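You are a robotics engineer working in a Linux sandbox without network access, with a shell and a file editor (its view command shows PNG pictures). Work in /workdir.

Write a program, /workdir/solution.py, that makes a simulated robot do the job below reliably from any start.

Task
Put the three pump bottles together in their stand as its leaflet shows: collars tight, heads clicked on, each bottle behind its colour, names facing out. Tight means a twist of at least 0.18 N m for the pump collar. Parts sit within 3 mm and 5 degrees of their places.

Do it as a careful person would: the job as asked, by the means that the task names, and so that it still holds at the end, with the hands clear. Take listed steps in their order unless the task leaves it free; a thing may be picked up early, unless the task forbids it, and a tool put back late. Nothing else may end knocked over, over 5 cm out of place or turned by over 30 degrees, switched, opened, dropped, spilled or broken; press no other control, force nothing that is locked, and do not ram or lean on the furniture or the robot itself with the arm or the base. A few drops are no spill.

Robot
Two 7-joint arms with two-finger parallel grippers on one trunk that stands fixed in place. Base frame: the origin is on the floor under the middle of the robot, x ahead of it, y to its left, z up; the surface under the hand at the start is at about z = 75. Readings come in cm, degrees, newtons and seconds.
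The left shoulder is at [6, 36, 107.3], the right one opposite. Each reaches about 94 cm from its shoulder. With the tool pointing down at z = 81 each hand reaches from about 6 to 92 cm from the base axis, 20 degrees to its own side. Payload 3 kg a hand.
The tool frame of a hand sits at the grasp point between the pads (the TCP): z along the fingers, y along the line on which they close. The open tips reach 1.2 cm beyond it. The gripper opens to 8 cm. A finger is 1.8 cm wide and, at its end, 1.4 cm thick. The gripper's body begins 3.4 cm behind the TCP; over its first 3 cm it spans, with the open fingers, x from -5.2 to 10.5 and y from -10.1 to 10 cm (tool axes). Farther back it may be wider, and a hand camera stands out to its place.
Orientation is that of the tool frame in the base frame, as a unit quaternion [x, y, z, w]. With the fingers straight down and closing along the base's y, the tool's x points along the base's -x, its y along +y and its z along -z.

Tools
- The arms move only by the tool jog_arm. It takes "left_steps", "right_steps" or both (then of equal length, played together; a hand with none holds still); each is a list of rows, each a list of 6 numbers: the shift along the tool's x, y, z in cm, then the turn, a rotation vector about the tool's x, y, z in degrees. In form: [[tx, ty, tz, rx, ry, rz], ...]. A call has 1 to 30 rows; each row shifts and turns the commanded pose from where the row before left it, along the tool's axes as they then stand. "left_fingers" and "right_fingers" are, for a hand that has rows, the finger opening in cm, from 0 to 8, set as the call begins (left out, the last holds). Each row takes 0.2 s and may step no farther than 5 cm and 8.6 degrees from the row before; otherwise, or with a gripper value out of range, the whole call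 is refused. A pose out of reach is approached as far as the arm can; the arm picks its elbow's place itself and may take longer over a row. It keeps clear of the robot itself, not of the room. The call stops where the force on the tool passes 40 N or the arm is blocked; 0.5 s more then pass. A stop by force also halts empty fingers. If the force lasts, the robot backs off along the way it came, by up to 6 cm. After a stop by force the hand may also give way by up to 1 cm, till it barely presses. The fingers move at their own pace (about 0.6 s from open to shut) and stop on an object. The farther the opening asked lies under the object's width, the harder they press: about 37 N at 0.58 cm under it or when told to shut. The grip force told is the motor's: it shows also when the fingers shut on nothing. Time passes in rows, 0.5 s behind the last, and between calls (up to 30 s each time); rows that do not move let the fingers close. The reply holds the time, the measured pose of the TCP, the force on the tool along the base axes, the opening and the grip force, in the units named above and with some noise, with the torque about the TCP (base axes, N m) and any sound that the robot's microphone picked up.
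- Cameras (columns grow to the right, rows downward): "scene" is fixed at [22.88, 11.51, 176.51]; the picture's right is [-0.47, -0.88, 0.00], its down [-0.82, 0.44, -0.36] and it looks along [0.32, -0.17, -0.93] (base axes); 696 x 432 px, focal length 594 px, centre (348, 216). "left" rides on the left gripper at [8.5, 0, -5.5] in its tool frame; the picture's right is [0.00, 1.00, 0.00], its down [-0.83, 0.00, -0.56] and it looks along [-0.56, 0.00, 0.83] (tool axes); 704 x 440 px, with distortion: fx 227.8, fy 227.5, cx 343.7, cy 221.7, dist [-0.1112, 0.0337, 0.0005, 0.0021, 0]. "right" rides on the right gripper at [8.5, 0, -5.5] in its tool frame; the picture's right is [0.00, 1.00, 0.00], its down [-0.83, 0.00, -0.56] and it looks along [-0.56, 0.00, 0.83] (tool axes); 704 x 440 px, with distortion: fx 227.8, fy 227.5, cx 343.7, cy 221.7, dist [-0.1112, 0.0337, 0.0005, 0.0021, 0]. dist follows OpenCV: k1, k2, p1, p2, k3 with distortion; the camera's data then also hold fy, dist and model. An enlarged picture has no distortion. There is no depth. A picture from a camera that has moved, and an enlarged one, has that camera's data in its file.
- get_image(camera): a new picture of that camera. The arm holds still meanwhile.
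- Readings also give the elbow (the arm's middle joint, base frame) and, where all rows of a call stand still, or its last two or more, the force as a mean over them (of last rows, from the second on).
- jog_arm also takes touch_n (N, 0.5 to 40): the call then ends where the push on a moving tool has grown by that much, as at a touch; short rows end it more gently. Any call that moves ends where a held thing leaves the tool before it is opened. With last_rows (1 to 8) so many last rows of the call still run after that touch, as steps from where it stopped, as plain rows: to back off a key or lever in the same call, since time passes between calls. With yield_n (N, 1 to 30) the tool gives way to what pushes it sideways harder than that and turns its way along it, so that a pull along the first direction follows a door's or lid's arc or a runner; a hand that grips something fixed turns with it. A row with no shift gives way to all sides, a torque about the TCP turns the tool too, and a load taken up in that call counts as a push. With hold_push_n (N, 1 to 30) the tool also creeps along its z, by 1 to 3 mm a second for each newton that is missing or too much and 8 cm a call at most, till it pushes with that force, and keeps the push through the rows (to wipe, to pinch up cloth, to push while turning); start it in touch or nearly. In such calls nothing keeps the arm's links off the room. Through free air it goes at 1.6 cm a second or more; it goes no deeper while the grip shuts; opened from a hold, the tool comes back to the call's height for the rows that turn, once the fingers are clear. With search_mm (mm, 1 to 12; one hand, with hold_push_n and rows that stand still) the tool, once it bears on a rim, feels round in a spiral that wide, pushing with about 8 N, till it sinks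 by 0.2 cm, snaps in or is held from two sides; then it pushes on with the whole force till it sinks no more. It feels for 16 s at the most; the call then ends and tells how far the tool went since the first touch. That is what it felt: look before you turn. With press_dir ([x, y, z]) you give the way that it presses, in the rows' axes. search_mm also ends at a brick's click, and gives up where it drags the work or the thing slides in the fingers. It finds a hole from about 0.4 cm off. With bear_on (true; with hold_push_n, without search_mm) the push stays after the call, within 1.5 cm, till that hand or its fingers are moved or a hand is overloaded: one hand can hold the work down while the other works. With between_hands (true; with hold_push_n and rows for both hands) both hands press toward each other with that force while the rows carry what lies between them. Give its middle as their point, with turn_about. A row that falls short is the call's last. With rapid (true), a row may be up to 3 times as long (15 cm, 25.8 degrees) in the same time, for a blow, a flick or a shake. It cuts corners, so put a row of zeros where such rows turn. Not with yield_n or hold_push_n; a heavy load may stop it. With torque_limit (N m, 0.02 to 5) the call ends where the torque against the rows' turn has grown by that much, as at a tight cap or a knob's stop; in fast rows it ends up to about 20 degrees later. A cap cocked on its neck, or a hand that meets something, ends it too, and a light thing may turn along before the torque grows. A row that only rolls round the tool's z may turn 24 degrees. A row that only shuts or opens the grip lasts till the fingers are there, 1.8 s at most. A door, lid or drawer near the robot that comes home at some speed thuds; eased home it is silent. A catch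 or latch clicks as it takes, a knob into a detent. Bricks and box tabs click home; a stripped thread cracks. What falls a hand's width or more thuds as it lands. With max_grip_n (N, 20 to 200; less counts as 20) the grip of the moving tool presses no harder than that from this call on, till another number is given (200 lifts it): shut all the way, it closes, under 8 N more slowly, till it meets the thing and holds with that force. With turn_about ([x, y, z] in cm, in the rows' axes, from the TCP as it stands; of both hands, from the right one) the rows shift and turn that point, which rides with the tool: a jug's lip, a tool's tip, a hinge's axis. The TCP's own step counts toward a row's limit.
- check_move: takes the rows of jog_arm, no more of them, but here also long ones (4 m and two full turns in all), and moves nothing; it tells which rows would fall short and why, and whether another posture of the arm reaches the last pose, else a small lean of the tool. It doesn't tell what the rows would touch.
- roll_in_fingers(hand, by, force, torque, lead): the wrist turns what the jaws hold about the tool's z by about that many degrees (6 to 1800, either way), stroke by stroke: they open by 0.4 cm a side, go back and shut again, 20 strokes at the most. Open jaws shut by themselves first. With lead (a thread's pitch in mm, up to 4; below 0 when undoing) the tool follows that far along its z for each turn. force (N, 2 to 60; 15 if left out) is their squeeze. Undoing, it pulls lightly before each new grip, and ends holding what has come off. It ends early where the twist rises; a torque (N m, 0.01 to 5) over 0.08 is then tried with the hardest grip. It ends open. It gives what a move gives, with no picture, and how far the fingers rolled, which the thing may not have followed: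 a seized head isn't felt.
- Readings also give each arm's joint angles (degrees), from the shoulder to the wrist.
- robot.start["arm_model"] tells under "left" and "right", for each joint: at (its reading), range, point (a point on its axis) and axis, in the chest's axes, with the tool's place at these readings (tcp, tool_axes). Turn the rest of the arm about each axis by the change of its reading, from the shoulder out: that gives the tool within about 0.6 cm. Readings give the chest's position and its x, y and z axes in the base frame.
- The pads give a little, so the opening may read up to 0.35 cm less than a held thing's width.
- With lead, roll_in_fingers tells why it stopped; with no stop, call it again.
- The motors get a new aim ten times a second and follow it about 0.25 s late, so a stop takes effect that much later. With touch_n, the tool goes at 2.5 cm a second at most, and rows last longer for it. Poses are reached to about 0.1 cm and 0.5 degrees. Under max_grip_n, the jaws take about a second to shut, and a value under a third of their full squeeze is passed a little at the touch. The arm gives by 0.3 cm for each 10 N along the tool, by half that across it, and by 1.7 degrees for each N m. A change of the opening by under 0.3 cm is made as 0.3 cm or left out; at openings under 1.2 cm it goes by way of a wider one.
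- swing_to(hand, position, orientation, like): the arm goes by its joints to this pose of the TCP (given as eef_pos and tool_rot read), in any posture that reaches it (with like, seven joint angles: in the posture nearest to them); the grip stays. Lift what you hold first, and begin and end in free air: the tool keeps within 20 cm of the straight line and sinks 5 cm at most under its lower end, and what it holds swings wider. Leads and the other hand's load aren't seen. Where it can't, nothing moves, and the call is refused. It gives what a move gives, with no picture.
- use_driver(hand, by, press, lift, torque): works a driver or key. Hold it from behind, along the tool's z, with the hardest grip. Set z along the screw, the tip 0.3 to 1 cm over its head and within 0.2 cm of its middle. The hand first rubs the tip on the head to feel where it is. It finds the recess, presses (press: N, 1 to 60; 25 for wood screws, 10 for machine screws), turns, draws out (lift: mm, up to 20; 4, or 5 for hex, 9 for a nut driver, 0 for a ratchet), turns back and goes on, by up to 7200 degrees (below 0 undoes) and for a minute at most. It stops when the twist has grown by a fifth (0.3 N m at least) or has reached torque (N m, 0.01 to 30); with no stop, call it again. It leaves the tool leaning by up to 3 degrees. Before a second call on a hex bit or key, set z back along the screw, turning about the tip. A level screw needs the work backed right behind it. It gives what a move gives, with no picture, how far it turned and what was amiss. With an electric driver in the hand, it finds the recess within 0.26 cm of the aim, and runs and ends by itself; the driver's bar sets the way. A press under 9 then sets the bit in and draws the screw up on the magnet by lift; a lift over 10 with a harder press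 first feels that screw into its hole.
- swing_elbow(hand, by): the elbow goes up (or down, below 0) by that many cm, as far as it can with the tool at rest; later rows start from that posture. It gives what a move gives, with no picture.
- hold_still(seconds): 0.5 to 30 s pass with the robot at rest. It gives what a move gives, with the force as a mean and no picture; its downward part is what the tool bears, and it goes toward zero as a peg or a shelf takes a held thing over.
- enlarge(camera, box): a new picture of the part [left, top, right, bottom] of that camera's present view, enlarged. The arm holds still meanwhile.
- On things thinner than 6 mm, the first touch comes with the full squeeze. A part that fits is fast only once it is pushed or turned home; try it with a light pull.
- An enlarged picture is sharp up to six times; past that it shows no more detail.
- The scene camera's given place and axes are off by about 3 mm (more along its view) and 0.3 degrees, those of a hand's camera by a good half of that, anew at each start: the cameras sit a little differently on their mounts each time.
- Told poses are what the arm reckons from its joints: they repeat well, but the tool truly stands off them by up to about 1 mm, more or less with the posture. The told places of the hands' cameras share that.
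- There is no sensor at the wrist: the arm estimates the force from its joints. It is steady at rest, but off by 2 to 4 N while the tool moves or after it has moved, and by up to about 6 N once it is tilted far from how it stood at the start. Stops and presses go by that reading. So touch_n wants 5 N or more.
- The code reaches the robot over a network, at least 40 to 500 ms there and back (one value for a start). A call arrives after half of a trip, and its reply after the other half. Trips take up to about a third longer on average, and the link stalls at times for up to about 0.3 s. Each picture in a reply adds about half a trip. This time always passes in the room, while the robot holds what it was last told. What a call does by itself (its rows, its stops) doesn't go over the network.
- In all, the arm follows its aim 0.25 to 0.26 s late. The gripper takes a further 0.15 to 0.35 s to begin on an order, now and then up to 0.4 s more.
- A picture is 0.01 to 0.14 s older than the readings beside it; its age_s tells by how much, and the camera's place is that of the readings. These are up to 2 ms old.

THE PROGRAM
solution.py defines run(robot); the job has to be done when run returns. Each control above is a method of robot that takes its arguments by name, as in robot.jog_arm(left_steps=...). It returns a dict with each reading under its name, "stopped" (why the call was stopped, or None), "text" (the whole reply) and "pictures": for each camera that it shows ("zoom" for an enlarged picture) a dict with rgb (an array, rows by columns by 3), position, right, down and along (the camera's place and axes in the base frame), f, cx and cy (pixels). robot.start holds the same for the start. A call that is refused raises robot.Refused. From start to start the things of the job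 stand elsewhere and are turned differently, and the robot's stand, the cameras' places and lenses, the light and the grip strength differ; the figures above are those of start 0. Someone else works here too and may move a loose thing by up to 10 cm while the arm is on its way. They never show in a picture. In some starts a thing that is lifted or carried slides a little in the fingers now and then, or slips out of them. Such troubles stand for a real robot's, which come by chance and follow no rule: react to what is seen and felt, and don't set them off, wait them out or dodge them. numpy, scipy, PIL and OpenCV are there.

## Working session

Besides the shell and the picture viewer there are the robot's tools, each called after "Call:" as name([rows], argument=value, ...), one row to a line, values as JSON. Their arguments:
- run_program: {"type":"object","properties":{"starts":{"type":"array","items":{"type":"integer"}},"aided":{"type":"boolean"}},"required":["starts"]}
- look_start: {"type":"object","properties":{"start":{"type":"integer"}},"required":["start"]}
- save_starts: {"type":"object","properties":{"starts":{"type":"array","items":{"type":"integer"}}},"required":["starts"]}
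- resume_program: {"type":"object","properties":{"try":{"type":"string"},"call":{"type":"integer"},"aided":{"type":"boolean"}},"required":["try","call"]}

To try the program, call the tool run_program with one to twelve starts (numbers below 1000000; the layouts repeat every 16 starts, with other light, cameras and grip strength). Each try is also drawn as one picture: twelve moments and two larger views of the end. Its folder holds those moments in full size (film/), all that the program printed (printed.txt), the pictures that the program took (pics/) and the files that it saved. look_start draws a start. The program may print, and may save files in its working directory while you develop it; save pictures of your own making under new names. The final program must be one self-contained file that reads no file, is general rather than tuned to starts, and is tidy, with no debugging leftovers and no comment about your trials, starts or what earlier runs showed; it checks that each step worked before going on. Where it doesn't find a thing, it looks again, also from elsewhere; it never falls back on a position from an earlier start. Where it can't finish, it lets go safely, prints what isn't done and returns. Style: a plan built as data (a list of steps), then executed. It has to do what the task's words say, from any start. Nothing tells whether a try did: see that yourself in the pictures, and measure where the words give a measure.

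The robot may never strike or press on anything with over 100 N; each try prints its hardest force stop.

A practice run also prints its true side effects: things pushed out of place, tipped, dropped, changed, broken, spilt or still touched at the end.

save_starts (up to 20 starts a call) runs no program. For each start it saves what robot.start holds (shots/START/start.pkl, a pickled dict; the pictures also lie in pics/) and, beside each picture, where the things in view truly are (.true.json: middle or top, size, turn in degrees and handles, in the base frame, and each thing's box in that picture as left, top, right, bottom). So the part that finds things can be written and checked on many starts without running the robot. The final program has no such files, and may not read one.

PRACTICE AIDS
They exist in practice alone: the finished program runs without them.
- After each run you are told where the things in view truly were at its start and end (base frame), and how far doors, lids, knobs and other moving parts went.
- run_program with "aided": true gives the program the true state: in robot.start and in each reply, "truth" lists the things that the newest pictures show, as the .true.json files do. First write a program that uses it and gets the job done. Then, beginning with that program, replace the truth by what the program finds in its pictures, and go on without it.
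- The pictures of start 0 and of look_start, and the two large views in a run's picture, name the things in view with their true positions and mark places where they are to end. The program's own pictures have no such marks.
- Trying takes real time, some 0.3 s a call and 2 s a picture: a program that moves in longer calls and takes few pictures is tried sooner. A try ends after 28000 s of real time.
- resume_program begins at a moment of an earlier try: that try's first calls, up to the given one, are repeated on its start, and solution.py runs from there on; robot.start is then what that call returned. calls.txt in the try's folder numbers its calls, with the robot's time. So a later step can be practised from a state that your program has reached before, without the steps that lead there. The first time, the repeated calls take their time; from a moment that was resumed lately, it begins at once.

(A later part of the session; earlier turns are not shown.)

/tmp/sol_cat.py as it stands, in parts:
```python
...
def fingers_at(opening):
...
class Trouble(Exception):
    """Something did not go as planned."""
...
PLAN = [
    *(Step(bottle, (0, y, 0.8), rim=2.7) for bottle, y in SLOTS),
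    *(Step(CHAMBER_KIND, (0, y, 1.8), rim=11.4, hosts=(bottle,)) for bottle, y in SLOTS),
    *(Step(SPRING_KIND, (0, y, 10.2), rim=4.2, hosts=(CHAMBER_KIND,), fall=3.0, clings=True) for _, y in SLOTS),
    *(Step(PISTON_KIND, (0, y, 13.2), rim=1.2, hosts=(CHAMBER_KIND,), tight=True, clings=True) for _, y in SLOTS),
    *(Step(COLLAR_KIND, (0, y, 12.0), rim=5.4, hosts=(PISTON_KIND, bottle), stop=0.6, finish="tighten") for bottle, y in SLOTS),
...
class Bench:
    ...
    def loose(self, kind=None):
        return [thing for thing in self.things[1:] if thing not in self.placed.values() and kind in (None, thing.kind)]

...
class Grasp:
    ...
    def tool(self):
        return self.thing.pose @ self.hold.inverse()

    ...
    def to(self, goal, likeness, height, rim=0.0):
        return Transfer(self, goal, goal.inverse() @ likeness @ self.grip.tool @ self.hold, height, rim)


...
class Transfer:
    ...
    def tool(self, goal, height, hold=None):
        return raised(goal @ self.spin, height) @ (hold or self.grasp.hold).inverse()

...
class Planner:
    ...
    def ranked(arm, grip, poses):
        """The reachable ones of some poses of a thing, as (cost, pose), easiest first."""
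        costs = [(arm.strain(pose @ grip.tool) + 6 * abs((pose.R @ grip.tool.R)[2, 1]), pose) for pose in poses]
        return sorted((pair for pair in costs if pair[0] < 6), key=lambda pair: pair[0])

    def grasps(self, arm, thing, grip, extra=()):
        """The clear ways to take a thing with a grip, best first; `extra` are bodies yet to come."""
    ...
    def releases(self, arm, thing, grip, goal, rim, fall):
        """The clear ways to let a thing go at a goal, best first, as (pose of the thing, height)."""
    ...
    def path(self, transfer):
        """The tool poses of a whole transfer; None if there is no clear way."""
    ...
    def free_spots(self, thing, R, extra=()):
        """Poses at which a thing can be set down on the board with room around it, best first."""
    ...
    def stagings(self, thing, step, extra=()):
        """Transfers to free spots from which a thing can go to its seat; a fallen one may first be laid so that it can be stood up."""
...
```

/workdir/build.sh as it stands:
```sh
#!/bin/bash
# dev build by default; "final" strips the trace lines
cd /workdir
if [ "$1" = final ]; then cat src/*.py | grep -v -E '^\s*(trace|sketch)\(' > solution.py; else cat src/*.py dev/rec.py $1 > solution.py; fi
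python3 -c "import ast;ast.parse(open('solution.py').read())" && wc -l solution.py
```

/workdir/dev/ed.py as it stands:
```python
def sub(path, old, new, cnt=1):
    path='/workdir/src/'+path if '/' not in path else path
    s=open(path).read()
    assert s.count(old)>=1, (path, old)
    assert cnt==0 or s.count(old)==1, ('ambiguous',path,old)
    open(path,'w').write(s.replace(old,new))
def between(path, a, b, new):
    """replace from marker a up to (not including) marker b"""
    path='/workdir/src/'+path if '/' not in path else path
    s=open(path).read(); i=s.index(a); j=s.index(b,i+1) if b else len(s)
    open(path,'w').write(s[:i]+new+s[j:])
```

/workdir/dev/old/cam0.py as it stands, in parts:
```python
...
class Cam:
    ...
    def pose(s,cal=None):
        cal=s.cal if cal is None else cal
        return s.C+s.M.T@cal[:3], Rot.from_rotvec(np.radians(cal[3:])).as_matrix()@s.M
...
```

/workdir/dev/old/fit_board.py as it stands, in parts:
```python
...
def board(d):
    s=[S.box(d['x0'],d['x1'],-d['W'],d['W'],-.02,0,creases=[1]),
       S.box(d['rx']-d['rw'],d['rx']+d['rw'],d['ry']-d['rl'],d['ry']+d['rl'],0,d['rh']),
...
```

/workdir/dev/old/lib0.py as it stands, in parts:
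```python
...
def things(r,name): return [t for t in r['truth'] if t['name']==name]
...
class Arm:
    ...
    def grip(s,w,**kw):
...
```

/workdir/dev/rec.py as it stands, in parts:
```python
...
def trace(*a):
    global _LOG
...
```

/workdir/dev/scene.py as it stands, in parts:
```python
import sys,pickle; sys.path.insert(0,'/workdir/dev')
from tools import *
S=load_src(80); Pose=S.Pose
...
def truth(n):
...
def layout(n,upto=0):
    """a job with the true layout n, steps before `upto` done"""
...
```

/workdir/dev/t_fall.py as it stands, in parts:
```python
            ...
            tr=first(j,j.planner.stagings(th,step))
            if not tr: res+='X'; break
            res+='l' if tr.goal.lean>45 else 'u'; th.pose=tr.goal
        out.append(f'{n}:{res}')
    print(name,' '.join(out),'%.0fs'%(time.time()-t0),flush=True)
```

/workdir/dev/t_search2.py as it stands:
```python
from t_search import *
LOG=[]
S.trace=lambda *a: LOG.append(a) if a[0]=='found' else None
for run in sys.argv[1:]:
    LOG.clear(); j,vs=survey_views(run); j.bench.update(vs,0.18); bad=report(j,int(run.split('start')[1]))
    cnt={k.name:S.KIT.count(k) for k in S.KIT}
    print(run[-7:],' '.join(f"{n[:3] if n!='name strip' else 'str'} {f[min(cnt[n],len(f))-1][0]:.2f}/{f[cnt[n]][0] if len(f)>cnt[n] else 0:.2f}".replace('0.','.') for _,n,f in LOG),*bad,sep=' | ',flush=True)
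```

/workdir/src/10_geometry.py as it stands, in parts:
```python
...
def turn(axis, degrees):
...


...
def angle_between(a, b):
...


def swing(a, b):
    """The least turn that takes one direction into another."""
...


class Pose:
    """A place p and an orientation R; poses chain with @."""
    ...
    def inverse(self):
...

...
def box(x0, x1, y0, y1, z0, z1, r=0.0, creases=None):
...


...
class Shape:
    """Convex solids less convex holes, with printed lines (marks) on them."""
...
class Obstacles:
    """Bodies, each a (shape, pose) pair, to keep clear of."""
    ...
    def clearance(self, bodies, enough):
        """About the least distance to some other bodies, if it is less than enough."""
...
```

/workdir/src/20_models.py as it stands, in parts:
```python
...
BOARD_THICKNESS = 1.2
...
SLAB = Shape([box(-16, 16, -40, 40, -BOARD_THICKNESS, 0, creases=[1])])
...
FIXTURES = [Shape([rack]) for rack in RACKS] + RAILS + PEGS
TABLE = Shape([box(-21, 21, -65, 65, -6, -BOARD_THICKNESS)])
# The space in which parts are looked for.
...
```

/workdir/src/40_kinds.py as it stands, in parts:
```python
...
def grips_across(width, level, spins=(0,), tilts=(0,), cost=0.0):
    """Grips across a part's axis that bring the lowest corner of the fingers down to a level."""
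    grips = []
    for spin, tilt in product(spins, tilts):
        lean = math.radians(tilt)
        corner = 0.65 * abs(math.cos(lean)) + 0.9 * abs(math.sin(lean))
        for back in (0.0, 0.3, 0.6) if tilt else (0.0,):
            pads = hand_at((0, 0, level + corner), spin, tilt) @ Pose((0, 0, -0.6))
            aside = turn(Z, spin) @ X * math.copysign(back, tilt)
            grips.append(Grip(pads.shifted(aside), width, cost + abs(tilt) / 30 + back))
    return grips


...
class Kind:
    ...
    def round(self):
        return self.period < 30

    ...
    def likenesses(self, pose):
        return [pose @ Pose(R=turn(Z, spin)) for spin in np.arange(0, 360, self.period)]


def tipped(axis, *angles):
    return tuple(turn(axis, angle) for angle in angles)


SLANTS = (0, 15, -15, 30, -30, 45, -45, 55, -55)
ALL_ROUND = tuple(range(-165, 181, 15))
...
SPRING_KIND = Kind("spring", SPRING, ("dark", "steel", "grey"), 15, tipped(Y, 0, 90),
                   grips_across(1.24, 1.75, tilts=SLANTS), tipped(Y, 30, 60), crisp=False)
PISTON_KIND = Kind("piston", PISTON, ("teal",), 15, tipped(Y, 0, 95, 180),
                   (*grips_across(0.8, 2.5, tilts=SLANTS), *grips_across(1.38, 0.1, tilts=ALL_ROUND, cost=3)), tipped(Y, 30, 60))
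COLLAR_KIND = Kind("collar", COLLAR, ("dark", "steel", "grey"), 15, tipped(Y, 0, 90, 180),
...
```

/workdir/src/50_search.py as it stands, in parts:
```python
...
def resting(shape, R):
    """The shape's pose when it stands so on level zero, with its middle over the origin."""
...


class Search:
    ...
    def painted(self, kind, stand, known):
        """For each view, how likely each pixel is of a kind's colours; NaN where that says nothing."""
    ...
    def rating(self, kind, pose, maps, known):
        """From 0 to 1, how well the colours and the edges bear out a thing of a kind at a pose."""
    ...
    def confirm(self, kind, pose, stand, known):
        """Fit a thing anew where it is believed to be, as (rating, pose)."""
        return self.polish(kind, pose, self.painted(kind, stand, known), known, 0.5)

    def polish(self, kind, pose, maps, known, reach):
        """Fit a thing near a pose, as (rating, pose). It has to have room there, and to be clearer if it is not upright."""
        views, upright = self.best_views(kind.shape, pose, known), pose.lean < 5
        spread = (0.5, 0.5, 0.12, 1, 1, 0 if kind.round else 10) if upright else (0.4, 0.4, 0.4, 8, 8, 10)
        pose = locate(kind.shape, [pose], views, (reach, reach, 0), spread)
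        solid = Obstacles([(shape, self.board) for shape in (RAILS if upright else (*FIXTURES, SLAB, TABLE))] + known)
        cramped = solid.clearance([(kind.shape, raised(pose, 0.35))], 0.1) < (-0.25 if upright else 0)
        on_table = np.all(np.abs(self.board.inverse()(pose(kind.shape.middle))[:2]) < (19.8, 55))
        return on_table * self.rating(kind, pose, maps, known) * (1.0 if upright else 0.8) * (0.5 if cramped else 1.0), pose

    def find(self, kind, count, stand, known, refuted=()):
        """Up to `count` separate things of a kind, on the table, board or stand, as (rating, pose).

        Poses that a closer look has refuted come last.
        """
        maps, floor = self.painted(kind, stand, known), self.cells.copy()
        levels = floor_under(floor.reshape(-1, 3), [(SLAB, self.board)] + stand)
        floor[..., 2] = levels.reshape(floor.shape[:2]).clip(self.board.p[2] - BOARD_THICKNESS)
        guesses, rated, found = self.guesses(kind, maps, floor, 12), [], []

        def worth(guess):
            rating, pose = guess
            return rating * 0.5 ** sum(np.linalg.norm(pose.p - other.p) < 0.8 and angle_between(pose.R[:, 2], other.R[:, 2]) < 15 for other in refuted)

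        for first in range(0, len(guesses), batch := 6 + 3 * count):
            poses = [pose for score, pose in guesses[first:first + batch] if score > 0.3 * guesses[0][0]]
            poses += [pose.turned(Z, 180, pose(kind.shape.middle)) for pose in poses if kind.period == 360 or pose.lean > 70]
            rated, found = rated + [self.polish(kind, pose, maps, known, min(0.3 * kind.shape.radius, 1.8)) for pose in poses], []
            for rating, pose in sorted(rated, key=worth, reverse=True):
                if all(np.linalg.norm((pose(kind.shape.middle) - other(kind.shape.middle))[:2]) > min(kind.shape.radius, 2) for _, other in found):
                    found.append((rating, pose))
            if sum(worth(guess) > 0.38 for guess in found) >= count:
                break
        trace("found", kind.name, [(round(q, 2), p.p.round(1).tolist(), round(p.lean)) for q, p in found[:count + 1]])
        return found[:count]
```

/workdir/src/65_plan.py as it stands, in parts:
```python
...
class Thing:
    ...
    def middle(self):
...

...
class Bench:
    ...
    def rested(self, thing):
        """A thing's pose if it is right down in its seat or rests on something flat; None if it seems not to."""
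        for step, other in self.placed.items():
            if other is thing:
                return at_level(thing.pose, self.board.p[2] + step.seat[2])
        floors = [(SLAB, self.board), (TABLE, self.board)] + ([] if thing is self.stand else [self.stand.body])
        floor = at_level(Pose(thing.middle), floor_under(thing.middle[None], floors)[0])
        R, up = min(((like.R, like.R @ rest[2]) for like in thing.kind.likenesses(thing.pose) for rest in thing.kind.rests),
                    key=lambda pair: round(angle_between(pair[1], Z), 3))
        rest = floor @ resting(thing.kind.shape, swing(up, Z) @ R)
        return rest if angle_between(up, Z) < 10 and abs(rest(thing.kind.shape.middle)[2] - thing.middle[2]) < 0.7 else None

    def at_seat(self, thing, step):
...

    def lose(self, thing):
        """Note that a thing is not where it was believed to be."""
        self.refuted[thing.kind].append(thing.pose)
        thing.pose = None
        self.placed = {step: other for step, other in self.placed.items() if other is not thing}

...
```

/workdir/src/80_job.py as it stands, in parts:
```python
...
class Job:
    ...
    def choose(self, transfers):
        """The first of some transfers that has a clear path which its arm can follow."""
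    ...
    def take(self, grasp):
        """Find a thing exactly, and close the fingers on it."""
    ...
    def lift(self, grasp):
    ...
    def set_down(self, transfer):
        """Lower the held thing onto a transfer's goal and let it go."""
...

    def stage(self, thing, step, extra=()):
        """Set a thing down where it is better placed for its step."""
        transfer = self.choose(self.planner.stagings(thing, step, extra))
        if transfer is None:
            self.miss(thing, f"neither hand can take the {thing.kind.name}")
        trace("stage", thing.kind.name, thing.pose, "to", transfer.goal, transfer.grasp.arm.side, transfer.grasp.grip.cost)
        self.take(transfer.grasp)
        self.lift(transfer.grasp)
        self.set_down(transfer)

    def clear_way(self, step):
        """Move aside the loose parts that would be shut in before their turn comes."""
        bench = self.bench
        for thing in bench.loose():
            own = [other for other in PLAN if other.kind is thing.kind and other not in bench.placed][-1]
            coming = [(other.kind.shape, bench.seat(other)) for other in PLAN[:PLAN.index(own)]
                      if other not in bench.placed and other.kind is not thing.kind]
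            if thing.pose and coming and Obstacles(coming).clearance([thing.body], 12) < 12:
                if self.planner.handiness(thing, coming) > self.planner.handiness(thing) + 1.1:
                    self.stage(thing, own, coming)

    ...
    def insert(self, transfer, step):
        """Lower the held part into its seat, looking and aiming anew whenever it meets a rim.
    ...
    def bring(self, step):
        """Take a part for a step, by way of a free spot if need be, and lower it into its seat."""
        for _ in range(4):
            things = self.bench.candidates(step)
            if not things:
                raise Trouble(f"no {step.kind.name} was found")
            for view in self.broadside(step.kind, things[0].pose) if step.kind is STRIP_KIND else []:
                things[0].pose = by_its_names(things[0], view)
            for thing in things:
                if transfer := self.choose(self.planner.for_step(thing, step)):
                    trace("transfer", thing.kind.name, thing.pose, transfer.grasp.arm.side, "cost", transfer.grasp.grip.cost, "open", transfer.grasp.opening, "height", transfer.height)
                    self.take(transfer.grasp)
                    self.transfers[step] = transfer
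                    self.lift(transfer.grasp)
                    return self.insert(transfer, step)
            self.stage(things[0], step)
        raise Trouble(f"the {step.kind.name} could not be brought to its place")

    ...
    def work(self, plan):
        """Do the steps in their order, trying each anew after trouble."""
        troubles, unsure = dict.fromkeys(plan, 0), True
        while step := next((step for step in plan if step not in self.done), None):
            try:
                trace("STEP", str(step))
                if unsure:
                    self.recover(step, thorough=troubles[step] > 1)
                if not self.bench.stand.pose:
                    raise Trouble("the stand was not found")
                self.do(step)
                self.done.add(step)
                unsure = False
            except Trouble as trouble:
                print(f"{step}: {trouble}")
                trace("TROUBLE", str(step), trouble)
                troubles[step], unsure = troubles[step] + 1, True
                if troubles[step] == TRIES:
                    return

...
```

```bash
cd /workdir; cp -r src /tmp/src_028; cat > /tmp/e1.py <<'EOF'
import sys; sys.path.insert(0,'/workdir/dev')
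from ed import *
sub('src/40_kinds.py','''        return [pose @ Pose(R=turn(Z, spin)) for spin in np.arange(0, 360, self.period)]
''','''        return [pose @ Pose(R=turn(Z, spin)) for spin in np.arange(0, 360, self.period)]

    def nearest_rest(self, pose):
        """The way to lie on a flat top that is nearest to a pose, and the angle between the two."""
        R, up = min(((like.R, like.R @ rest[2]) for like in self.likenesses(pose) for rest in self.rests),
                    key=lambda pair: round(angle_between(pair[1], Z), 3))
        return swing(up, Z) @ R, angle_between(up, Z)
''')
sub('src/40_kinds.py','''                   grips_across(1.24, 1.75, tilts=SLANTS), tipped(Y, 30, 60), crisp=False)''',
'''                   (*grips_across(1.24, 1.75, tilts=(*SLANTS, 63)), *grips_across(1.24, 0.7, tilts=ALL_ROUND, cost=3)),
                   tipped(Y, 30, 60), crisp=False)''')
sub('src/40_kinds.py','''(*grips_across(0.8, 2.5, tilts=SLANTS), *grips_across(1.38, 0.1, tilts=ALL_ROUND, cost=3)), tipped(Y, 30, 60))''',
'''(*grips_across(0.8, 2.5, tilts=(*SLANTS, 63)), *grips_across(1.38, 0.1, tilts=ALL_ROUND, cost=3)), tipped(Y, 30, 60))''')
sub('src/65_plan.py','''        R, up = min(((like.R, like.R @ rest[2]) for like in thing.kind.likenesses(thing.pose) for rest in thing.kind.rests),
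                    key=lambda pair: round(angle_between(pair[1], Z), 3))
        rest = floor @ resting(thing.kind.shape, swing(up, Z) @ R)
        return rest if angle_between(up, Z) < 10 and abs(rest(thing.kind.shape.middle)[2] - thing.middle[2]) < 0.7 else None
''','''        R, off = thing.kind.nearest_rest(thing.pose)
        rest = floor @ resting(thing.kind.shape, R)
        return rest if off < 10 and abs(rest(thing.kind.shape.middle)[2] - thing.middle[2]) < 0.7 else None
''')
sub('src/50_search.py','''        """Fit a thing near a pose, as (rating, pose). It has to have room there, and to be clearer if it is not upright."""''',
'''        """Fit a thing near a pose, as (rating, pose). It has to have room there, a prop if it leans, and to be clearer if it is not upright."""''')
sub('src/50_search.py','''        on_table = np.all(np.abs(self.board.inverse()(pose(kind.shape.middle))[:2]) < (19.8, 55))
        return on_table * self.rating(kind, pose, maps, known) * (1.0 if upright else 0.8) * (0.5 if cramped else 1.0), pose
''','''        props = Obstacles([(shape, self.board) for shape in (*FIXTURES, CURB)] + known)
        adrift = kind.nearest_rest(pose)[1] > 18 and props.clearance([(kind.shape, pose)], 0.5) > 0.4
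        on_table = np.all(np.abs(self.board.inverse()(pose(kind.shape.middle))[:2]) < (19.8, 55))
        return on_table * self.rating(kind, pose, maps, known) * (1.0 if upright else 0.8) * (0.5 if cramped or adrift else 1.0), pose
''')
sub('src/20_models.py','''TABLE = Shape(''','''CURB = Shape([box(-16, 16, -40, 40, -BOARD_THICKNESS, -0.05)], [box(-15.9, 15.9, -39.9, 39.9, -2, 1)])
TABLE = Shape(''')
between('src/80_job.py','    def stage(self, thing, step, extra=()):','    def clear_way(self, step):','''    def stage(self, thing, step, extra=()):
        """Set a thing down where it is better placed for its step. Tells whether there was a way to."""
        transfer = self.choose(self.planner.stagings(thing, step, extra))
        if transfer:
            trace("stage", thing.kind.name, thing.pose, "to", transfer.goal, transfer.grasp.arm.side, transfer.grasp.grip.cost)
            self.take(transfer.grasp)
            self.lift(transfer.grasp)
            self.set_down(transfer)
        return bool(transfer)

''')
sub('src/80_job.py','''            self.stage(things[0], step)
''','''            if not any(self.stage(thing, step) for thing in things):
                for thing in things:
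                    self.bench.lose(thing, refute=not thing.sure)
                raise Trouble(f"neither hand can take the {step.kind.name}")
''')
sub('src/65_plan.py','''    def lose(self, thing):
        """Note that a thing is not where it was believed to be."""
        self.refuted[thing.kind].append(thing.pose)
''','''    def lose(self, thing, refute=True):
        """Note that a thing has to be searched for anew, and whether it is surely not where it was believed to be."""
        self.refuted[thing.kind] += [thing.pose] if refute else []
''')
sub('src/80_job.py','''            except Trouble as trouble:
                print(f"{step}: {trouble}")''','''            except (Trouble, self.robot.Refused) as trouble:
                print(f"{step}: {trouble}")''')
EOF
python3 /tmp/e1.py; cat dev/ed.py; grep -n "class Obstacles" -A45 src/10_geometry.py; grep -n "class Shape" -A50 src/10_geometry.py; grep -n "def stage" -B2 -A16 src/80_job.py
```

```text
def sub(path, old, new, cnt=1):
    path='/workdir/src/'+path if '/' not in path else path
    s=open(path).read()
    assert s.count(old)>=1, (path, old)
    assert cnt==0 or s.count(old)==1, ('ambiguous',path,old)
    open(path,'w').write(s.replace(old,new))
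def between(path, a, b, new):
    """replace from marker a up to (not including) marker b"""
    path='/workdir/src/'+path if '/' not in path else path
    s=open(path).read(); i=s.index(a); j=s.index(b,i+1) if b else len(s)
    open(path,'w').write(s[:i]+new+s[j:])
215:class Obstacles:
216-    """Bodies, each a (shape, pose) pair, to keep clear of."""
217-
218-    def __init__(self, bodies):
219-        self.bodies = [(shape, pose.inverse(), pose(shape.skin)) for shape, pose in bodies]
220-        self.low, self.high = (np.array([end(skin, axis=0) for _, _, skin in self.bodies]) for end in (np.min, np.max))
221-
222-    def clearance(self, bodies, enough):
223-        """About the least distance to some other bodies, if it is less than enough."""
224-        for shape, pose in bodies:
225-            skin, back = pose(shape.skin), pose.inverse()
226-            apart = np.maximum(self.low - skin.max(axis=0), skin.min(axis=0) - self.high).max(axis=1)
227-            for k in np.flatnonzero(apart < enough):
228-                other, other_back, other_skin = self.bodies[k]
229-                enough = other.nearest(other_back(skin), shape.nearest(back(other_skin), enough))
230-                if enough < 0:
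231-                    return enough
232-        return enough
155:class Shape:
156-    """Convex solids less convex holes, with printed lines (marks) on them."""
157-
158-    def __init__(self, solids, holes=(), marks=()):
159-        self.solids, self.holes, self.marks = list(solids), list(holes), list(marks)
160-        self.points = np.vstack([s.points for s in self.solids] + self.marks)
161-        self.low, self.high = self.points.min(axis=0), self.points.max(axis=0)
162-        self.middle = (self.low + self.high) / 2
163-        self.radius = float(np.linalg.norm(self.points - self.middle, axis=1).max())
164-
165-    def hides(self, points, eye):
166-        """Which points the shape hides from an eye (all in the shape's frame)."""
167-        directions = unit(eye - points)
168-        hidden = np.zeros(len(points), bool)
169-        if not np.any(np.linalg.norm(np.cross(self.middle - points, directions), axis=1) < self.radius):
170-            return hidden
171-        holes = [h.crossing(points, directions, 0.03) for h in self.holes]
172-        for solid in self.solids:
173-            enter, leave = solid.crossing(points, directions, -0.012)
174-            blocked = leave > enter + 0.01
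175-            for hole_enter, hole_leave in holes:
176-                blocked &= ~((hole_enter <= enter + 1e-6) & (hole_leave >= leave))
177-            hidden |= blocked
178-        return hidden
179-
180-    def outside(self, points):
181-        distance = np.min([s.outside(points) for s in self.solids], axis=0)
182-        for walls in self.hole_walls:
183-            distance = np.maximum(distance, -(points @ walls[:, :3].T + walls[:, 3]).max(axis=1))
184-        return distance
185-
186-    @cached_property
187-    def hole_walls(self):
188-        """For each hole, its planes without that of its mouth."""
189-        faces = np.vstack([solid.planes for solid in self.solids])
190-        return [hole.planes[np.abs(hole.planes[:, None] - faces).max(axis=2).min(axis=1) > 1e-3] for hole in self.holes]
191-
192-    @cached_property
193-    def skin(self):
194-        """Points spread over the sides, for clearance tests."""
195-        spacing, layers = 0.5 + self.radius / 25, []
196-        for solid in self.solids:
197-            for a, b in zip(solid.rings, solid.rings[1:]):
198-                count = math.ceil(np.linalg.norm(a - b, axis=1).max() / spacing)
199-                for share in np.linspace(0, 1, count + 1):
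200-                    between = a + share * (b - a)
201-                    layers.append(along(np.vstack([between, between[:1]]), spacing)[0])
202-                    if len(a) == 4:
203-                        layers.append(between)
204-        return np.vstack(layers)
205-
288-        arm.go(over(arm.aim, thing.points), pace=0.8)
289-
290:    def stage(self, thing, step, extra=()):
291-        """Set a thing down where it is better placed for its step. Tells whether there was a way to."""
292-        transfer = self.choose(self.planner.stagings(thing, step, extra))
293-        if transfer:
294-            trace("stage", thing.kind.name, thing.pose, "to", transfer.goal, transfer.grasp.arm.side, transfer.grasp.grip.cost)
295-            self.take(transfer.grasp)
296-            self.lift(transfer.grasp)
297-            self.set_down(transfer)
298-        return bool(transfer)
299-
300-    def clear_way(self, step):
301-        """Move aside the loose parts that would be shut in before their turn comes."""
302-        bench = self.bench
303-        for thing in bench.loose():
304-            own = [other for other in PLAN if other.kind is thing.kind and other not in bench.placed][-1]
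305-            coming = [(other.kind.shape, bench.seat(other)) for other in PLAN[:PLAN.index(own)]
306-                      if other not in bench.placed and other.kind is not thing.kind]
```

```bash
cd /workdir; cat > /tmp/e2.py <<'EOF'
import sys; sys.path.insert(0,'/workdir/dev')
from ed import *
sub('src/20_models.py','''CURB = Shape([box(-16, 16, -40, 40, -BOARD_THICKNESS, -0.05)], [box(-15.9, 15.9, -39.9, 39.9, -2, 1)])
''','''CURB = Shape(SLAB.solids, [box(-15.9, 15.9, -39.9, 39.9, -BOARD_THICKNESS, 0)])
''')
sub('src/50_search.py','''self.polish(kind, pose, self.painted(kind, stand, known), known, 0.5)''','''self.polish(kind, pose, self.painted(kind, stand, known), stand, known, 0.5)''')
sub('src/50_search.py','''def polish(self, kind, pose, maps, known, reach):''','''def polish(self, kind, pose, maps, stand, known, reach):''')
sub('src/50_search.py','''(*FIXTURES, CURB)] + known)''','''(*FIXTURES, CURB)] + stand + known)''')
sub('src/50_search.py','''self.polish(kind, pose, maps, known, min(''','''self.polish(kind, pose, maps, stand, known, min(''')
EOF
python3 /tmp/e2.py; cat dev/ts.sh; cat dev/t_search.py; ls runs | tail -30; df -h /workdir | tail -1
```

```text
cd /workdir
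(./py dev/t_search2.py 023_start{48,49,50,51,52,53} 022_start{33,37} > /tmp/a.txt 2>&1 & ./py dev/t_search2.py 023_start{54,55,56,57,58,59} 022_start{39,42} > /tmp/b.txt 2>&1; wait); cat /tmp/a.txt /tmp/b.txt | cut -c1-290
"""re-run the first survey of some runs offline and compare with the truth"""
from cases import *
import time
def survey_views(run,first=4,count=8):
    R=replies(run); fake=Fake(); fake.start=R[0][2]
    for k in('left','right'): fake.start['pictures'][k]['rgb']=np.zeros((440,704,3))
    j=S.Job(fake); out=[]; n=0
    for name,kw,r in R[1:]:
        if name=='enlarge':
            arm=j.arms[kw['camera']=='right']; pic=loaded(r); n+=1
            class Rb:
                def enlarge(s,**k): return {'pictures':{'zoom':pic}}
            arm.robot=Rb()
            if n<=first and not arm.calibrated: arm.calibrated=arm.calibrate(); continue
            out.append((n,arm.enlarge((0,0,1,1)),r.get('truth')))
            if n>=first+count: break
        elif 'left_eef_pos' in r:
            for a in j.arms: a.read(r)
    j.bench.board=S.find_board([v for n,v,_ in out if n<=4])[0]
    return j,[v for n,v,_ in out if n>first]
def report(j,n):
    T=list(truth(n)); bad=[]
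    for th in j.bench.things[1:]:
        if not th.pose: bad.append(f'{th.kind.name} MISSING'); continue
        tt=[t for t in T if t['name']==cases_N.get(th.kind.name,'pump '+th.kind.name)]
        if not tt or th.kind.name in('collar','head'): continue
        t=min(tt,key=lambda t:np.linalg.norm(th.middle-t['centre'])); e=th.middle-t['centre']
        if np.linalg.norm(e)>0.45 or abs(th.pose.lean-t['tilt'])>8: bad.append(f"{th.kind.name} {th.middle.round(1)} err {e.round(1)} lean {th.pose.lean:.0f}/{t['tilt']}")
    return bad
from cases import _N as cases_N
if __name__=='__main__':
  for run in sys.argv[1:]:
    j,vs=survey_views(run); t=time.time(); j.bench.update(vs,0.18)
    print(run,'board',j.bench.board.p.round(2),f'{time.time()-t:.0f}s',*report(j,int(run.split('start')[1])),sep=' | ',flush=True)
023_start50
023_start51
023_start52
023_start53
023_start54
023_start55
023_start56
023_start57
023_start58
023_start59
024_start65
024_start70
024_start72
024_start73
024_start76
024_start79
025_start81
025_start84
025_start86
025_start88
025_start92
025_start95
026_start86
026_start88
026_start92
026_start95
027_start100
027_start103
027_start106
027_start96
/dev/vda        252G  5.2G   76G   7% /
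```

```bash
cd /workdir; (timeout 560 ./py dev/t_fall.py 1 8 spring > /tmp/f1.txt 2>&1 &) ; timeout 560 ./py dev/t_fall.py 1 8 piston; cat /tmp/f1.txt
```

```text
piston 7:X 8:X 7:D 12:X 7:X 3:X 8:X 6:luD 381s
spring 7:lD 8:D 5:lD 15:X 3:lD 9:X 12:X 12:X 256s
```

```bash
cd /workdir; cat > dev/t_fall2.py <<'EOF'
from scene import *
import time
Y,X,Z=S.Y,S.X,S.Z
k,R={'spring':(8,S.turn(Y,90)),'piston':(11,S.turn(Y,95))}[sys.argv[1]]
for n in map(int,sys.argv[2:]):
    j=layout(n,k); step=S.PLAN[k]; th=[t for t in j.bench.loose(step.kind) if t.pose][0]; b=j.bench; pl=j.planner
    seat=b.seat(step)
    print('layout',n,'board',b.board.p.round(1),'seat',seat.p.round(1))
    for arm in j.arms:
        for g in th.kind.grips:
            if g.cost<3:
                tilt=round(S.angle_between(g.tool.R[:,2],-Z)*np.sign(g.tool.R[2,0]))
                if abs(tilt)<40: continue
                rl=list(S.islice(pl.releases(arm,th,g,seat,step.rim,max(step.fall,step.stop)),2))
                # picks on an empty board
                ok=[]
                for yaw in range(0,360,45):
                    spot=pl.free_spots(th,S.turn(Z,yaw)@R)[0]; p0=th.pose; th.pose=spot
                    pk=pl.ranked(arm,g,th.kind.likenesses(spot)); gr=pl.grasps(arm,th,g) if pk else []
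                    th.pose=p0
                    if pk: ok.append(f"{yaw}{'+' if gr else '-'}")
                print(' ',arm.side,'tilt',tilt,'cost %.1f'%g.cost,'releases',len(rl),'picks',*ok)
EOF
timeout 500 ./py dev/t_fall2.py piston 7
```

```text
layout 7 board [50.5  1.  76.2] seat [58.8 -6.5 89.4]
  left tilt 45 cost 1.5 releases 2 picks 0- 45- 90- 135- 225- 270- 315-
  left tilt 45 cost 1.8 releases 2 picks 0- 45- 90- 135- 225- 270- 315-
  left tilt 45 cost 2.1 releases 2 picks 0- 45- 90- 135- 225- 270- 315-
  left tilt -45 cost 1.5 releases 2 picks 0- 45- 90- 135- 225- 270- 315-
  left tilt -45 cost 1.8 releases 2 picks 0- 45- 90- 135- 225- 270- 315-
  left tilt -45 cost 2.1 releases 2 picks 0- 45- 90- 135- 225- 270- 315-
  left tilt 55 cost 1.8 releases 2 picks 0- 45- 90- 135- 180- 225- 270- 315-
  left tilt 55 cost 2.1 releases 2 picks 0- 45- 90- 135- 180- 225- 270- 315-
  left tilt 55 cost 2.4 releases 2 picks 0- 45- 90- 135- 180- 225- 270- 315-
  left tilt -55 cost 1.8 releases 2 picks 0- 45- 90- 135- 180- 225- 270- 315-
  left tilt -55 cost 2.1 releases 2 picks 0- 45- 90- 135- 180- 225- 270- 315-
  left tilt -55 cost 2.4 releases 2 picks 0- 45- 90- 135- 180- 225- 270- 315-
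  left tilt 63 cost 2.1 releases 2 picks 0- 45- 90- 135- 180- 225- 270- 315-
  left tilt 63 cost 2.4 releases 2 picks 0- 45- 90- 135- 180- 225- 270- 315-
  left tilt 63 cost 2.7 releases 2 picks 0- 45- 90- 135- 180- 225- 270- 315-
  right tilt 45 cost 1.5 releases 2 picks 90- 180- 270- 315-
  right tilt 45 cost 1.8 releases 2 picks 90- 180- 270- 315-
  right tilt 45 cost 2.1 releases 2 picks 90- 180- 270- 315-
  right tilt -45 cost 1.5 releases 2 picks 90- 135- 180- 270- 315-
  right tilt -45 cost 1.8 releases 2 picks 90- 135- 180- 270- 315-
  right tilt -45 cost 2.1 releases 2 picks 90- 135- 180- 270- 315-
  right tilt 55 cost 1.8 releases 2 picks 90- 180- 270- 315-
  right tilt 55 cost 2.1 releases 2 picks 90- 180- 270- 315-
  right tilt 55 cost 2.4 releases 2 picks 90- 180- 270- 315-
  right tilt -55 cost 1.8 releases 2 picks 90- 135- 180- 270- 315-
  right tilt -55 cost 2.1 releases 2 picks 90- 135- 180- 270- 315-
  right tilt -55 cost 2.4 releases 2 picks 90- 135- 180- 270- 315-
  right tilt 63 cost 2.1 releases 2 picks 90- 180- 225- 270- 315-
  right tilt 63 cost 2.4 releases 2 picks 90- 180- 225- 270- 315-
  right tilt 63 cost 2.7 releases 2 picks 90- 180- 225- 270- 315-
```

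```bash
cd /workdir; cat > /tmp/t3.py <<'EOF'
from scene import *
Y,X,Z=S.Y,S.X,S.Z
print([ (t['centre'],t['tilt'],t['yaw']) for t in truth(6) if 'piston' in t['name']])
for kind,R in((S.PISTON_KIND,S.turn(Y,95)),(S.SPRING_KIND,S.turn(Y,90))):
  pose=S.resting(kind.shape,R); print(kind.name,pose.p)
  for g in kind.grips:
    tilt=round(S.angle_between(g.tool.R[:,2],-Z)*np.sign(g.tool.R[2,0]))
    if g.cost<3 and abs(tilt)>40:
        tool=min((l@g.tool for l in kind.likenesses(pose)),key=lambda t:t.R[2,2])
        print(tilt,'%.1f'%g.cost,'pick tilt %.0f'%(S.angle_between(tool.R[:,2],-Z)*np.sign(tool.R[2,0])),[round(float(tool(s.points)[:,2].min()),2) for s in(S.fingers_at(2.0),S.PALM,S.CAMERA_HOUSING)])
EOF
./py /tmp/t3.py; grep -h "transfer piston" runs/02[2-5]*/log.txt | grep -v "lean 0.0" | cut -c1-200
```

```text
[([68.7, 44.2, 75.6], 95, -25.0), ([48.5, 14.6, 77.1], 0, 1.0), ([64.7, 27.2, 78.3], 0, -143.0)]
piston [-2.092  0.     0.783]
45 1.5 pick tilt -50 [-0.64, 1.59, -4.15]
45 1.8 pick tilt -50 [-0.34, 1.88, -3.85]
45 2.1 pick tilt -50 [-0.04, 2.18, -3.55]
-45 1.5 pick tilt 50 [-0.64, -0.58, 7.59]
-45 1.8 pick tilt 50 [-0.34, -0.28, 7.89]
-45 2.1 pick tilt 50 [-0.04, 0.02, 8.19]
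55 1.8 pick tilt -40 [-0.61, 2.31, -2.17]
55 2.1 pick tilt -40 [-0.31, 2.61, -1.87]
55 2.4 pick tilt -40 [-0.01, 2.91, -1.57]
-55 1.8 pick tilt 40 [-0.61, 0.67, 8.28]
-55 2.1 pick tilt 40 [-0.31, 0.97, 8.58]
-55 2.4 pick tilt 40 [-0.01, 1.27, 8.88]
63 2.1 pick tilt -32 [-0.56, 2.86, -0.53]
63 2.4 pick tilt -32 [-0.26, 3.15, -0.23]
63 2.7 pick tilt -32 [0.04, 3.45, 0.07]
spring [-1.5   0.    0.62]
45 1.5 pick tilt -45 [-0.48, 2.1, -3.02]
45 1.8 pick tilt -45 [-0.18, 2.4, -2.72]
45 2.1 pick tilt -45 [0.12, 2.7, -2.42]
-45 1.5 pick tilt 45 [-0.48, 0.2, 8.12]
-45 1.8 pick tilt 45 [-0.18, 0.5, 8.42]
-45 2.1 pick tilt 45 [0.12, 0.8, 8.72]
55 1.8 pick tilt -35 [-0.43, 2.81, -1.0]
55 2.1 pick tilt -35 [-0.13, 3.11, -0.7]
55 2.4 pick tilt -35 [0.17, 3.41, -0.4]
-55 1.8 pick tilt 35 [-0.43, 1.45, 8.69]
-55 2.1 pick tilt 35 [-0.13, 1.75, 8.99]
-55 2.4 pick tilt 35 [0.17, 2.05, 9.29]
63 2.1 pick tilt -27 [-0.37, 3.32, 0.66]
63 2.4 pick tilt -27 [-0.07, 3.62, 0.96]
63 2.7 pick tilt -27 [0.23, 3.92, 1.26]
```

```bash
cd /workdir; grep -hE "(transfer|stage|gripped|inserted) piston" runs/025_start86/log.txt runs/024_start70/log.txt | cut -c1-230 | head -40; grep -hE "(transfer|stage|gripped|inserted) piston" runs/027*/log.txt | grep -v "lean 0.0" | grep -E "transfer|stage" | cut -c1-230 | head
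```

```text
[435 p90 518s] transfer piston <[64.59 27.12 76.25] yaw 0.0 lean 0.0> left cost 0.00 open 2.40 height 0.00
[447 p92 532s] gripped piston 0.72 [ 1.   0.5 -0.1]
[480 p96 569s] inserted piston height 0.01 force 18.20 [vs truth [-0.05 -0.02 -0.06] yaw -54 tilt 1]
[491 p98 578s] transfer piston <[48.39 14.63 75.07] yaw 0.0 lean 0.0> left cost 0.00 open 2.40 height 0.00
[505 p100 594s] gripped piston 0.72 [-0.5  0.4  1. ]
[538 p104 632s] inserted piston height -0.06 force 15.50 [vs truth [-0.07 -0.02 -0.09] yaw 91 tilt 1]
[549 p106 640s] stage piston <[68.57 42.15 75.99] yaw 86.1 lean 98.4> to <[ 56.48 -11.49  77.08] yaw 180.0 lean 95.0> left 6.10
[563 p108 668s] gripped piston 1.22 [0.7 1.3 0.5]
[577 p109 693s] stage piston <[ 56.5  -11.53  77.08] yaw -179.9 lean 94.9> to <[ 51.89 -11.49  76.3 ] yaw -0.0 lean 0.0> left 5.60
[590 p111 712s] gripped piston 1.22 [-1.2 -0.6  1.7]
[606 p112 738s] transfer piston <[ 51.82 -11.43  76.3 ] yaw 0.0 lean 0.0> right cost 0.00 open 2.40 height 0.00
[621 p114 757s] gripped piston 0.68 [ 1.9 -0.1  0.8]
[655 p118 794s] inserted piston height -0.09 force 13.50 [vs truth [-0.05  0.05 -0.1 ] yaw 105 tilt 2]
[547 p124 663s] stage piston <[68.31 25.53 77.2 ] yaw -8.8 lean 97.2> to <[64.89  1.06 77.07] yaw -0.1 lean 95.0> left 6.60
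[583 p134 719s] stage piston <[68.71 25.44 77.14] yaw -10.9 lean 95.9> to <[64.91  1.01 77.08] yaw -0.1 lean 95.0> left 7.10
[551 p124 656s] stage piston <[38.5  45.16 75.85] yaw 79.5 lean 97.0> to <[ 46.57 -11.51  76.95] yaw 180.0 lean 95.0> left 5.80
[590 p134 716s] stage piston <[38.82 46.23 75.83] yaw 78.4 lean 95.7> to <[ 46.58 -11.49  77.  ] yaw 180.0 lean 95.0> left 5.60
[595 p158 967s] stage piston <[38.82 17.33 75.99] yaw -179.9 lean 97.6> to <[ 58.91 -36.5   77.13] yaw 180.0 lean 95.0> right 6.30
[645 p169 1068s] transfer piston <[48.57  3.52 76.72] yaw -75.6 lean 61.6> right cost 1.10 open 2.40 height 0.00
[690 p187 1145s] transfer piston <[48.51  3.57 76.85] yaw -74.6 lean 72.5> right cost 1.50 open 2.40 height 0.00
[740 p205 1240s] transfer piston <[48.5   3.55 76.87] yaw -71.7 lean 65.4> left cost 1.00 open 1.80 height 0.00
[751 p207 1256s] transfer piston <[48.72  3.73 76.85] yaw -74.4 lean 75.9> right cost 1.50 open 2.40 height 0.00
[798 p225 1351s] transfer piston <[48.48  3.53 76.9 ] yaw -73.2 lean 63.2> left cost 1.00 open 1.80 height 0.00
```

```bash
cd /workdir; python3 - <<'EOF'
import sys; sys.path.insert(0,'/workdir/dev')
from ed import *
sub('src/40_kinds.py','for back in (0.0, 0.3, 0.6) if tilt else (0.0,):','for back in (0.0, 0.3, 0.6, 0.75) if tilt else (0.0,):')
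EOF
(timeout 560 ./py dev/t_fall.py 1 8 spring > /tmp/f1.txt 2>&1 &) ; timeout 560 ./py dev/t_fall.py 1 8 piston; sleep 20; cat /tmp/f1.txt; cat dev/x_drop.py
```

```text
piston 7:lD 8:X 7:D 12:X 7:uD 3:X 8:D 6:lD 249s
# drops each part once just after the lift, and sees whether the program gets it into a working grip again
_rng=np.random.default_rng()
_lift=Job.lift; _DROP={}
def _l2(s,grasp):
    _lift(s,grasp); arm=grasp.arm
    if _DROP.pop('now',0):
        a=_rng.uniform(0,6.28); v=_rng.uniform(0,1.2)*np.array([math.cos(a),math.sin(a),0])
        if grasp.thing.kind is CHAMBER_KIND: arm.go(raised(arm.aim,2)); v=v*0
        way=[arm.aim.shifted(k*v+0.5*k*Z) for k in(1,2,3,4)]
        if s.planner.router(arm,arm.opening+2,arm.load).room([arm.aim]+way,1)<0.3: way=[raised(arm.aim,0.5*k) for k in(1,2,3,4)]
        arm.held=None
        arm.go(*way,pace=2,fingers=min(arm.opening+2,8))
        trace('DROPPED',grasp.thing.kind.name,v)
        raise Trouble('dropped')
Job.lift=_l2
def _ins(s,transfer,step):
    arm=transfer.grasp.arm; th=arm.held
    s.travel(arm,raised(arm.aim,1)); s.refit_hold(arm,[arm.glance()])
    trace('RECOVERED',step.kind.name,compare(step.kind,arm.pose@arm.hold))
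    s.let_go(); s.bench.placed[step]=th
Job.insert=_ins
def _w(s,plan):
    s.survey()
    for k in _LIST:
        step=PLAN[k]; _DROP['now']=1; unsure=False
        for n in range(5):
            try:
                trace('STEP',str(step),n); _state(s,('do',k))
                if unsure:
                    s.let_go(); s.survey(n>2); _state(s,('do',k))
                    trace('KNOWN',[(t.pose.p.round(1).tolist(),round(t.pose.lean),t.sure,compare(t.kind,t.pose)) if t.pose else None for t in s.bench.loose(step.kind)])
                    _case(what='truth')
                # the dropped one first
                th=_DROP.get('thing')
                s.bring(step); break
            except Trouble as t:
                trace('TROUBLE',str(step),t); unsure=True
        else:
            trace('GAVE UP',step.kind.name); s.let_go()
Job.work=_w
_LIST=[15,16,17,12,13,14,9,10,11,19,18,3,4,5]
```

```bash
cd /workdir; cat /tmp/f1.txt; python3 - <<'EOF'
import sys; sys.path.insert(0,'/workdir/dev')
from ed import *
sub('dev/t_fall.py',"""            if not tr: res+='X'; break""","""            if not tr:
                res+='X'
                ng=sum(bool(j.planner.grasps(a,th,g)) for a in j.arms for g in th.kind.grips)
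                res+=f'(grasps {ng} at {b.board.inverse()(th.middle)[:2].round(0)} yaw {th.pose.yaw:.0f} stagings {len(list(S.islice(j.planner.stagings(th,step),3)))})'
                break""")
EOF
(timeout 560 ./py dev/t_fall.py 1 8 spring > /tmp/f1.txt 2>&1 &) ; timeout 560 ./py dev/t_fall.py 1 8 piston; sleep 60; cat /tmp/f1.txt
```

```text
piston 7:lD 8:X(grasps 0 at [-8. 31.] yaw 119 stagings 0) 7:D 12:X(grasps 0 at [-15.  25.] yaw 101 stagings 0) 7:uD 3:X(grasps 0 at [-14.  20.] yaw 94 stagings 0) 8:D 6:lD 518s
spring 7:lD 8:D 5:lD 15:X 3:lD 9:X 12:X 12:X 368s
```

```bash
cd /workdir; cat /tmp/f1.txt; pkill -f t_fall; timeout 560 bash dev/ts.sh; ./build.sh
```

```text
spring 7:lD 8:D 5:lD 15:X 3:lD 9:X 12:X 12:X 368s
start48 | sta .70/.11 amb .73/.18 blu .60/.16 cre .49/.07 dri .66/.30 str .69/.28 cha .41/.21 pis .60/.00 col .64/.27 hea .66/.15 spr .61/.06
start49 | sta .70/.23 amb .71/.16 blu .53/.14 cre .54/.10 dri .64/.22 str .73/.43 cha .40/.22 pis .57/.00 col .60/.29 hea .63/.19 spr .63/.08
start50 | sta .67/.04 amb .70/.16 blu .50/.13 cre .54/.09 dri .60/.36 str .67/.38 cha .40/.21 pis .57/.00 col .60/.24 hea .67/.00 spr .55/.12
start51 | sta .68/.13 amb .70/.14 blu .45/.10 cre .45/.08 dri .61/.17 str .62/.34 cha .42/.12 pis .61/.00 col .60/.30 hea .38/.20 spr .68/.07
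start52 | sta .70/.14 amb .72/.21 blu .50/.14 cre .45/.12 dri .74/.36 str .73/.44 cha .41/.19 pis .56/.09 col .66/.28 hea .69/.17 spr .59/.06
start53 | sta .68/.14 amb .71/.18 blu .63/.14 cre .45/.11 dri .71/.13 str .72/.45 cha .43/.11 pis .52/.00 col .64/.27 hea .70/.09 spr .69/.06
start33 | sta .68/.10 amb .70/.17 blu .51/.14 cre .43/.14 dri .64/.15 str .53/.29 cha .48/.24 pis .54/.00 col .60/.29 hea .60/.20 spr .44/.11
start37 | sta .67/.13 amb .70/.16 blu .68/.14 cre .47/.10 dri .68/.16 str .62/.00 cha .42/.20 pis .58/.00 col .63/.26 hea .68/.07 spr .63/.08
start54 | sta .66/.12 amb .72/.17 blu .55/.14 cre .49/.06 dri .67/.12 str .66/.00 cha .39/.22 pis .52/.00 col .65/.27 hea .66/.17 spr .66/.12
start55 | sta .68/.14 amb .67/.15 blu .46/.09 cre .43/.11 dri .62/.14 str .52/.35 cha .42/.20 pis .46/.09 col .61/.27 hea .68/.08 spr .34/.09
start56 | sta .69/.23 amb .69/.19 blu .48/.10 cre .45/.13 dri .72/.45 str .59/.00 cha .43/.23 pis .56/.00 col .65/.29 hea .67/.09 spr .64/.06
start57 | sta .71/.13 amb .68/.17 blu .49/.10 cre .50/.07 dri .65/.16 str .59/.00 cha .40/.12 pis .56/.00 col .60/.27 hea .62/.09 spr .44/.10
start58 | sta .68/.14 amb .72/.18 blu .53/.12 cre .50/.08 dri .67/.40 str .67/.39 cha .39/.10 pis .52/.00 col .60/.21 hea .66/.16 spr .62/.12
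start59 | sta .68/.12 amb .69/.17 blu .52/.14 cre .48/.11 dri .60/.20 str .54/.00 cha .45/.11 pis .53/.00 col .63/.28 hea .66/.08 spr .51/.12
start39 | sta .68/.13 amb .70/.10 blu .51/.11 cre .47/.09 dri .66/.23 str .61/.39 cha .41/.18 pis .56/.08 col .60/.29 hea .65/.08 spr .12/.11 | spring MISSING
start42 | sta .70/.13 amb .66/.18 blu .51/.11 cre .49/.11 dri .70/.41 str .61/.00 cha .46/.20 pis .52/.00 col .60/.22 hea .63/.15 spr .67/.13
2116 solution.py
```

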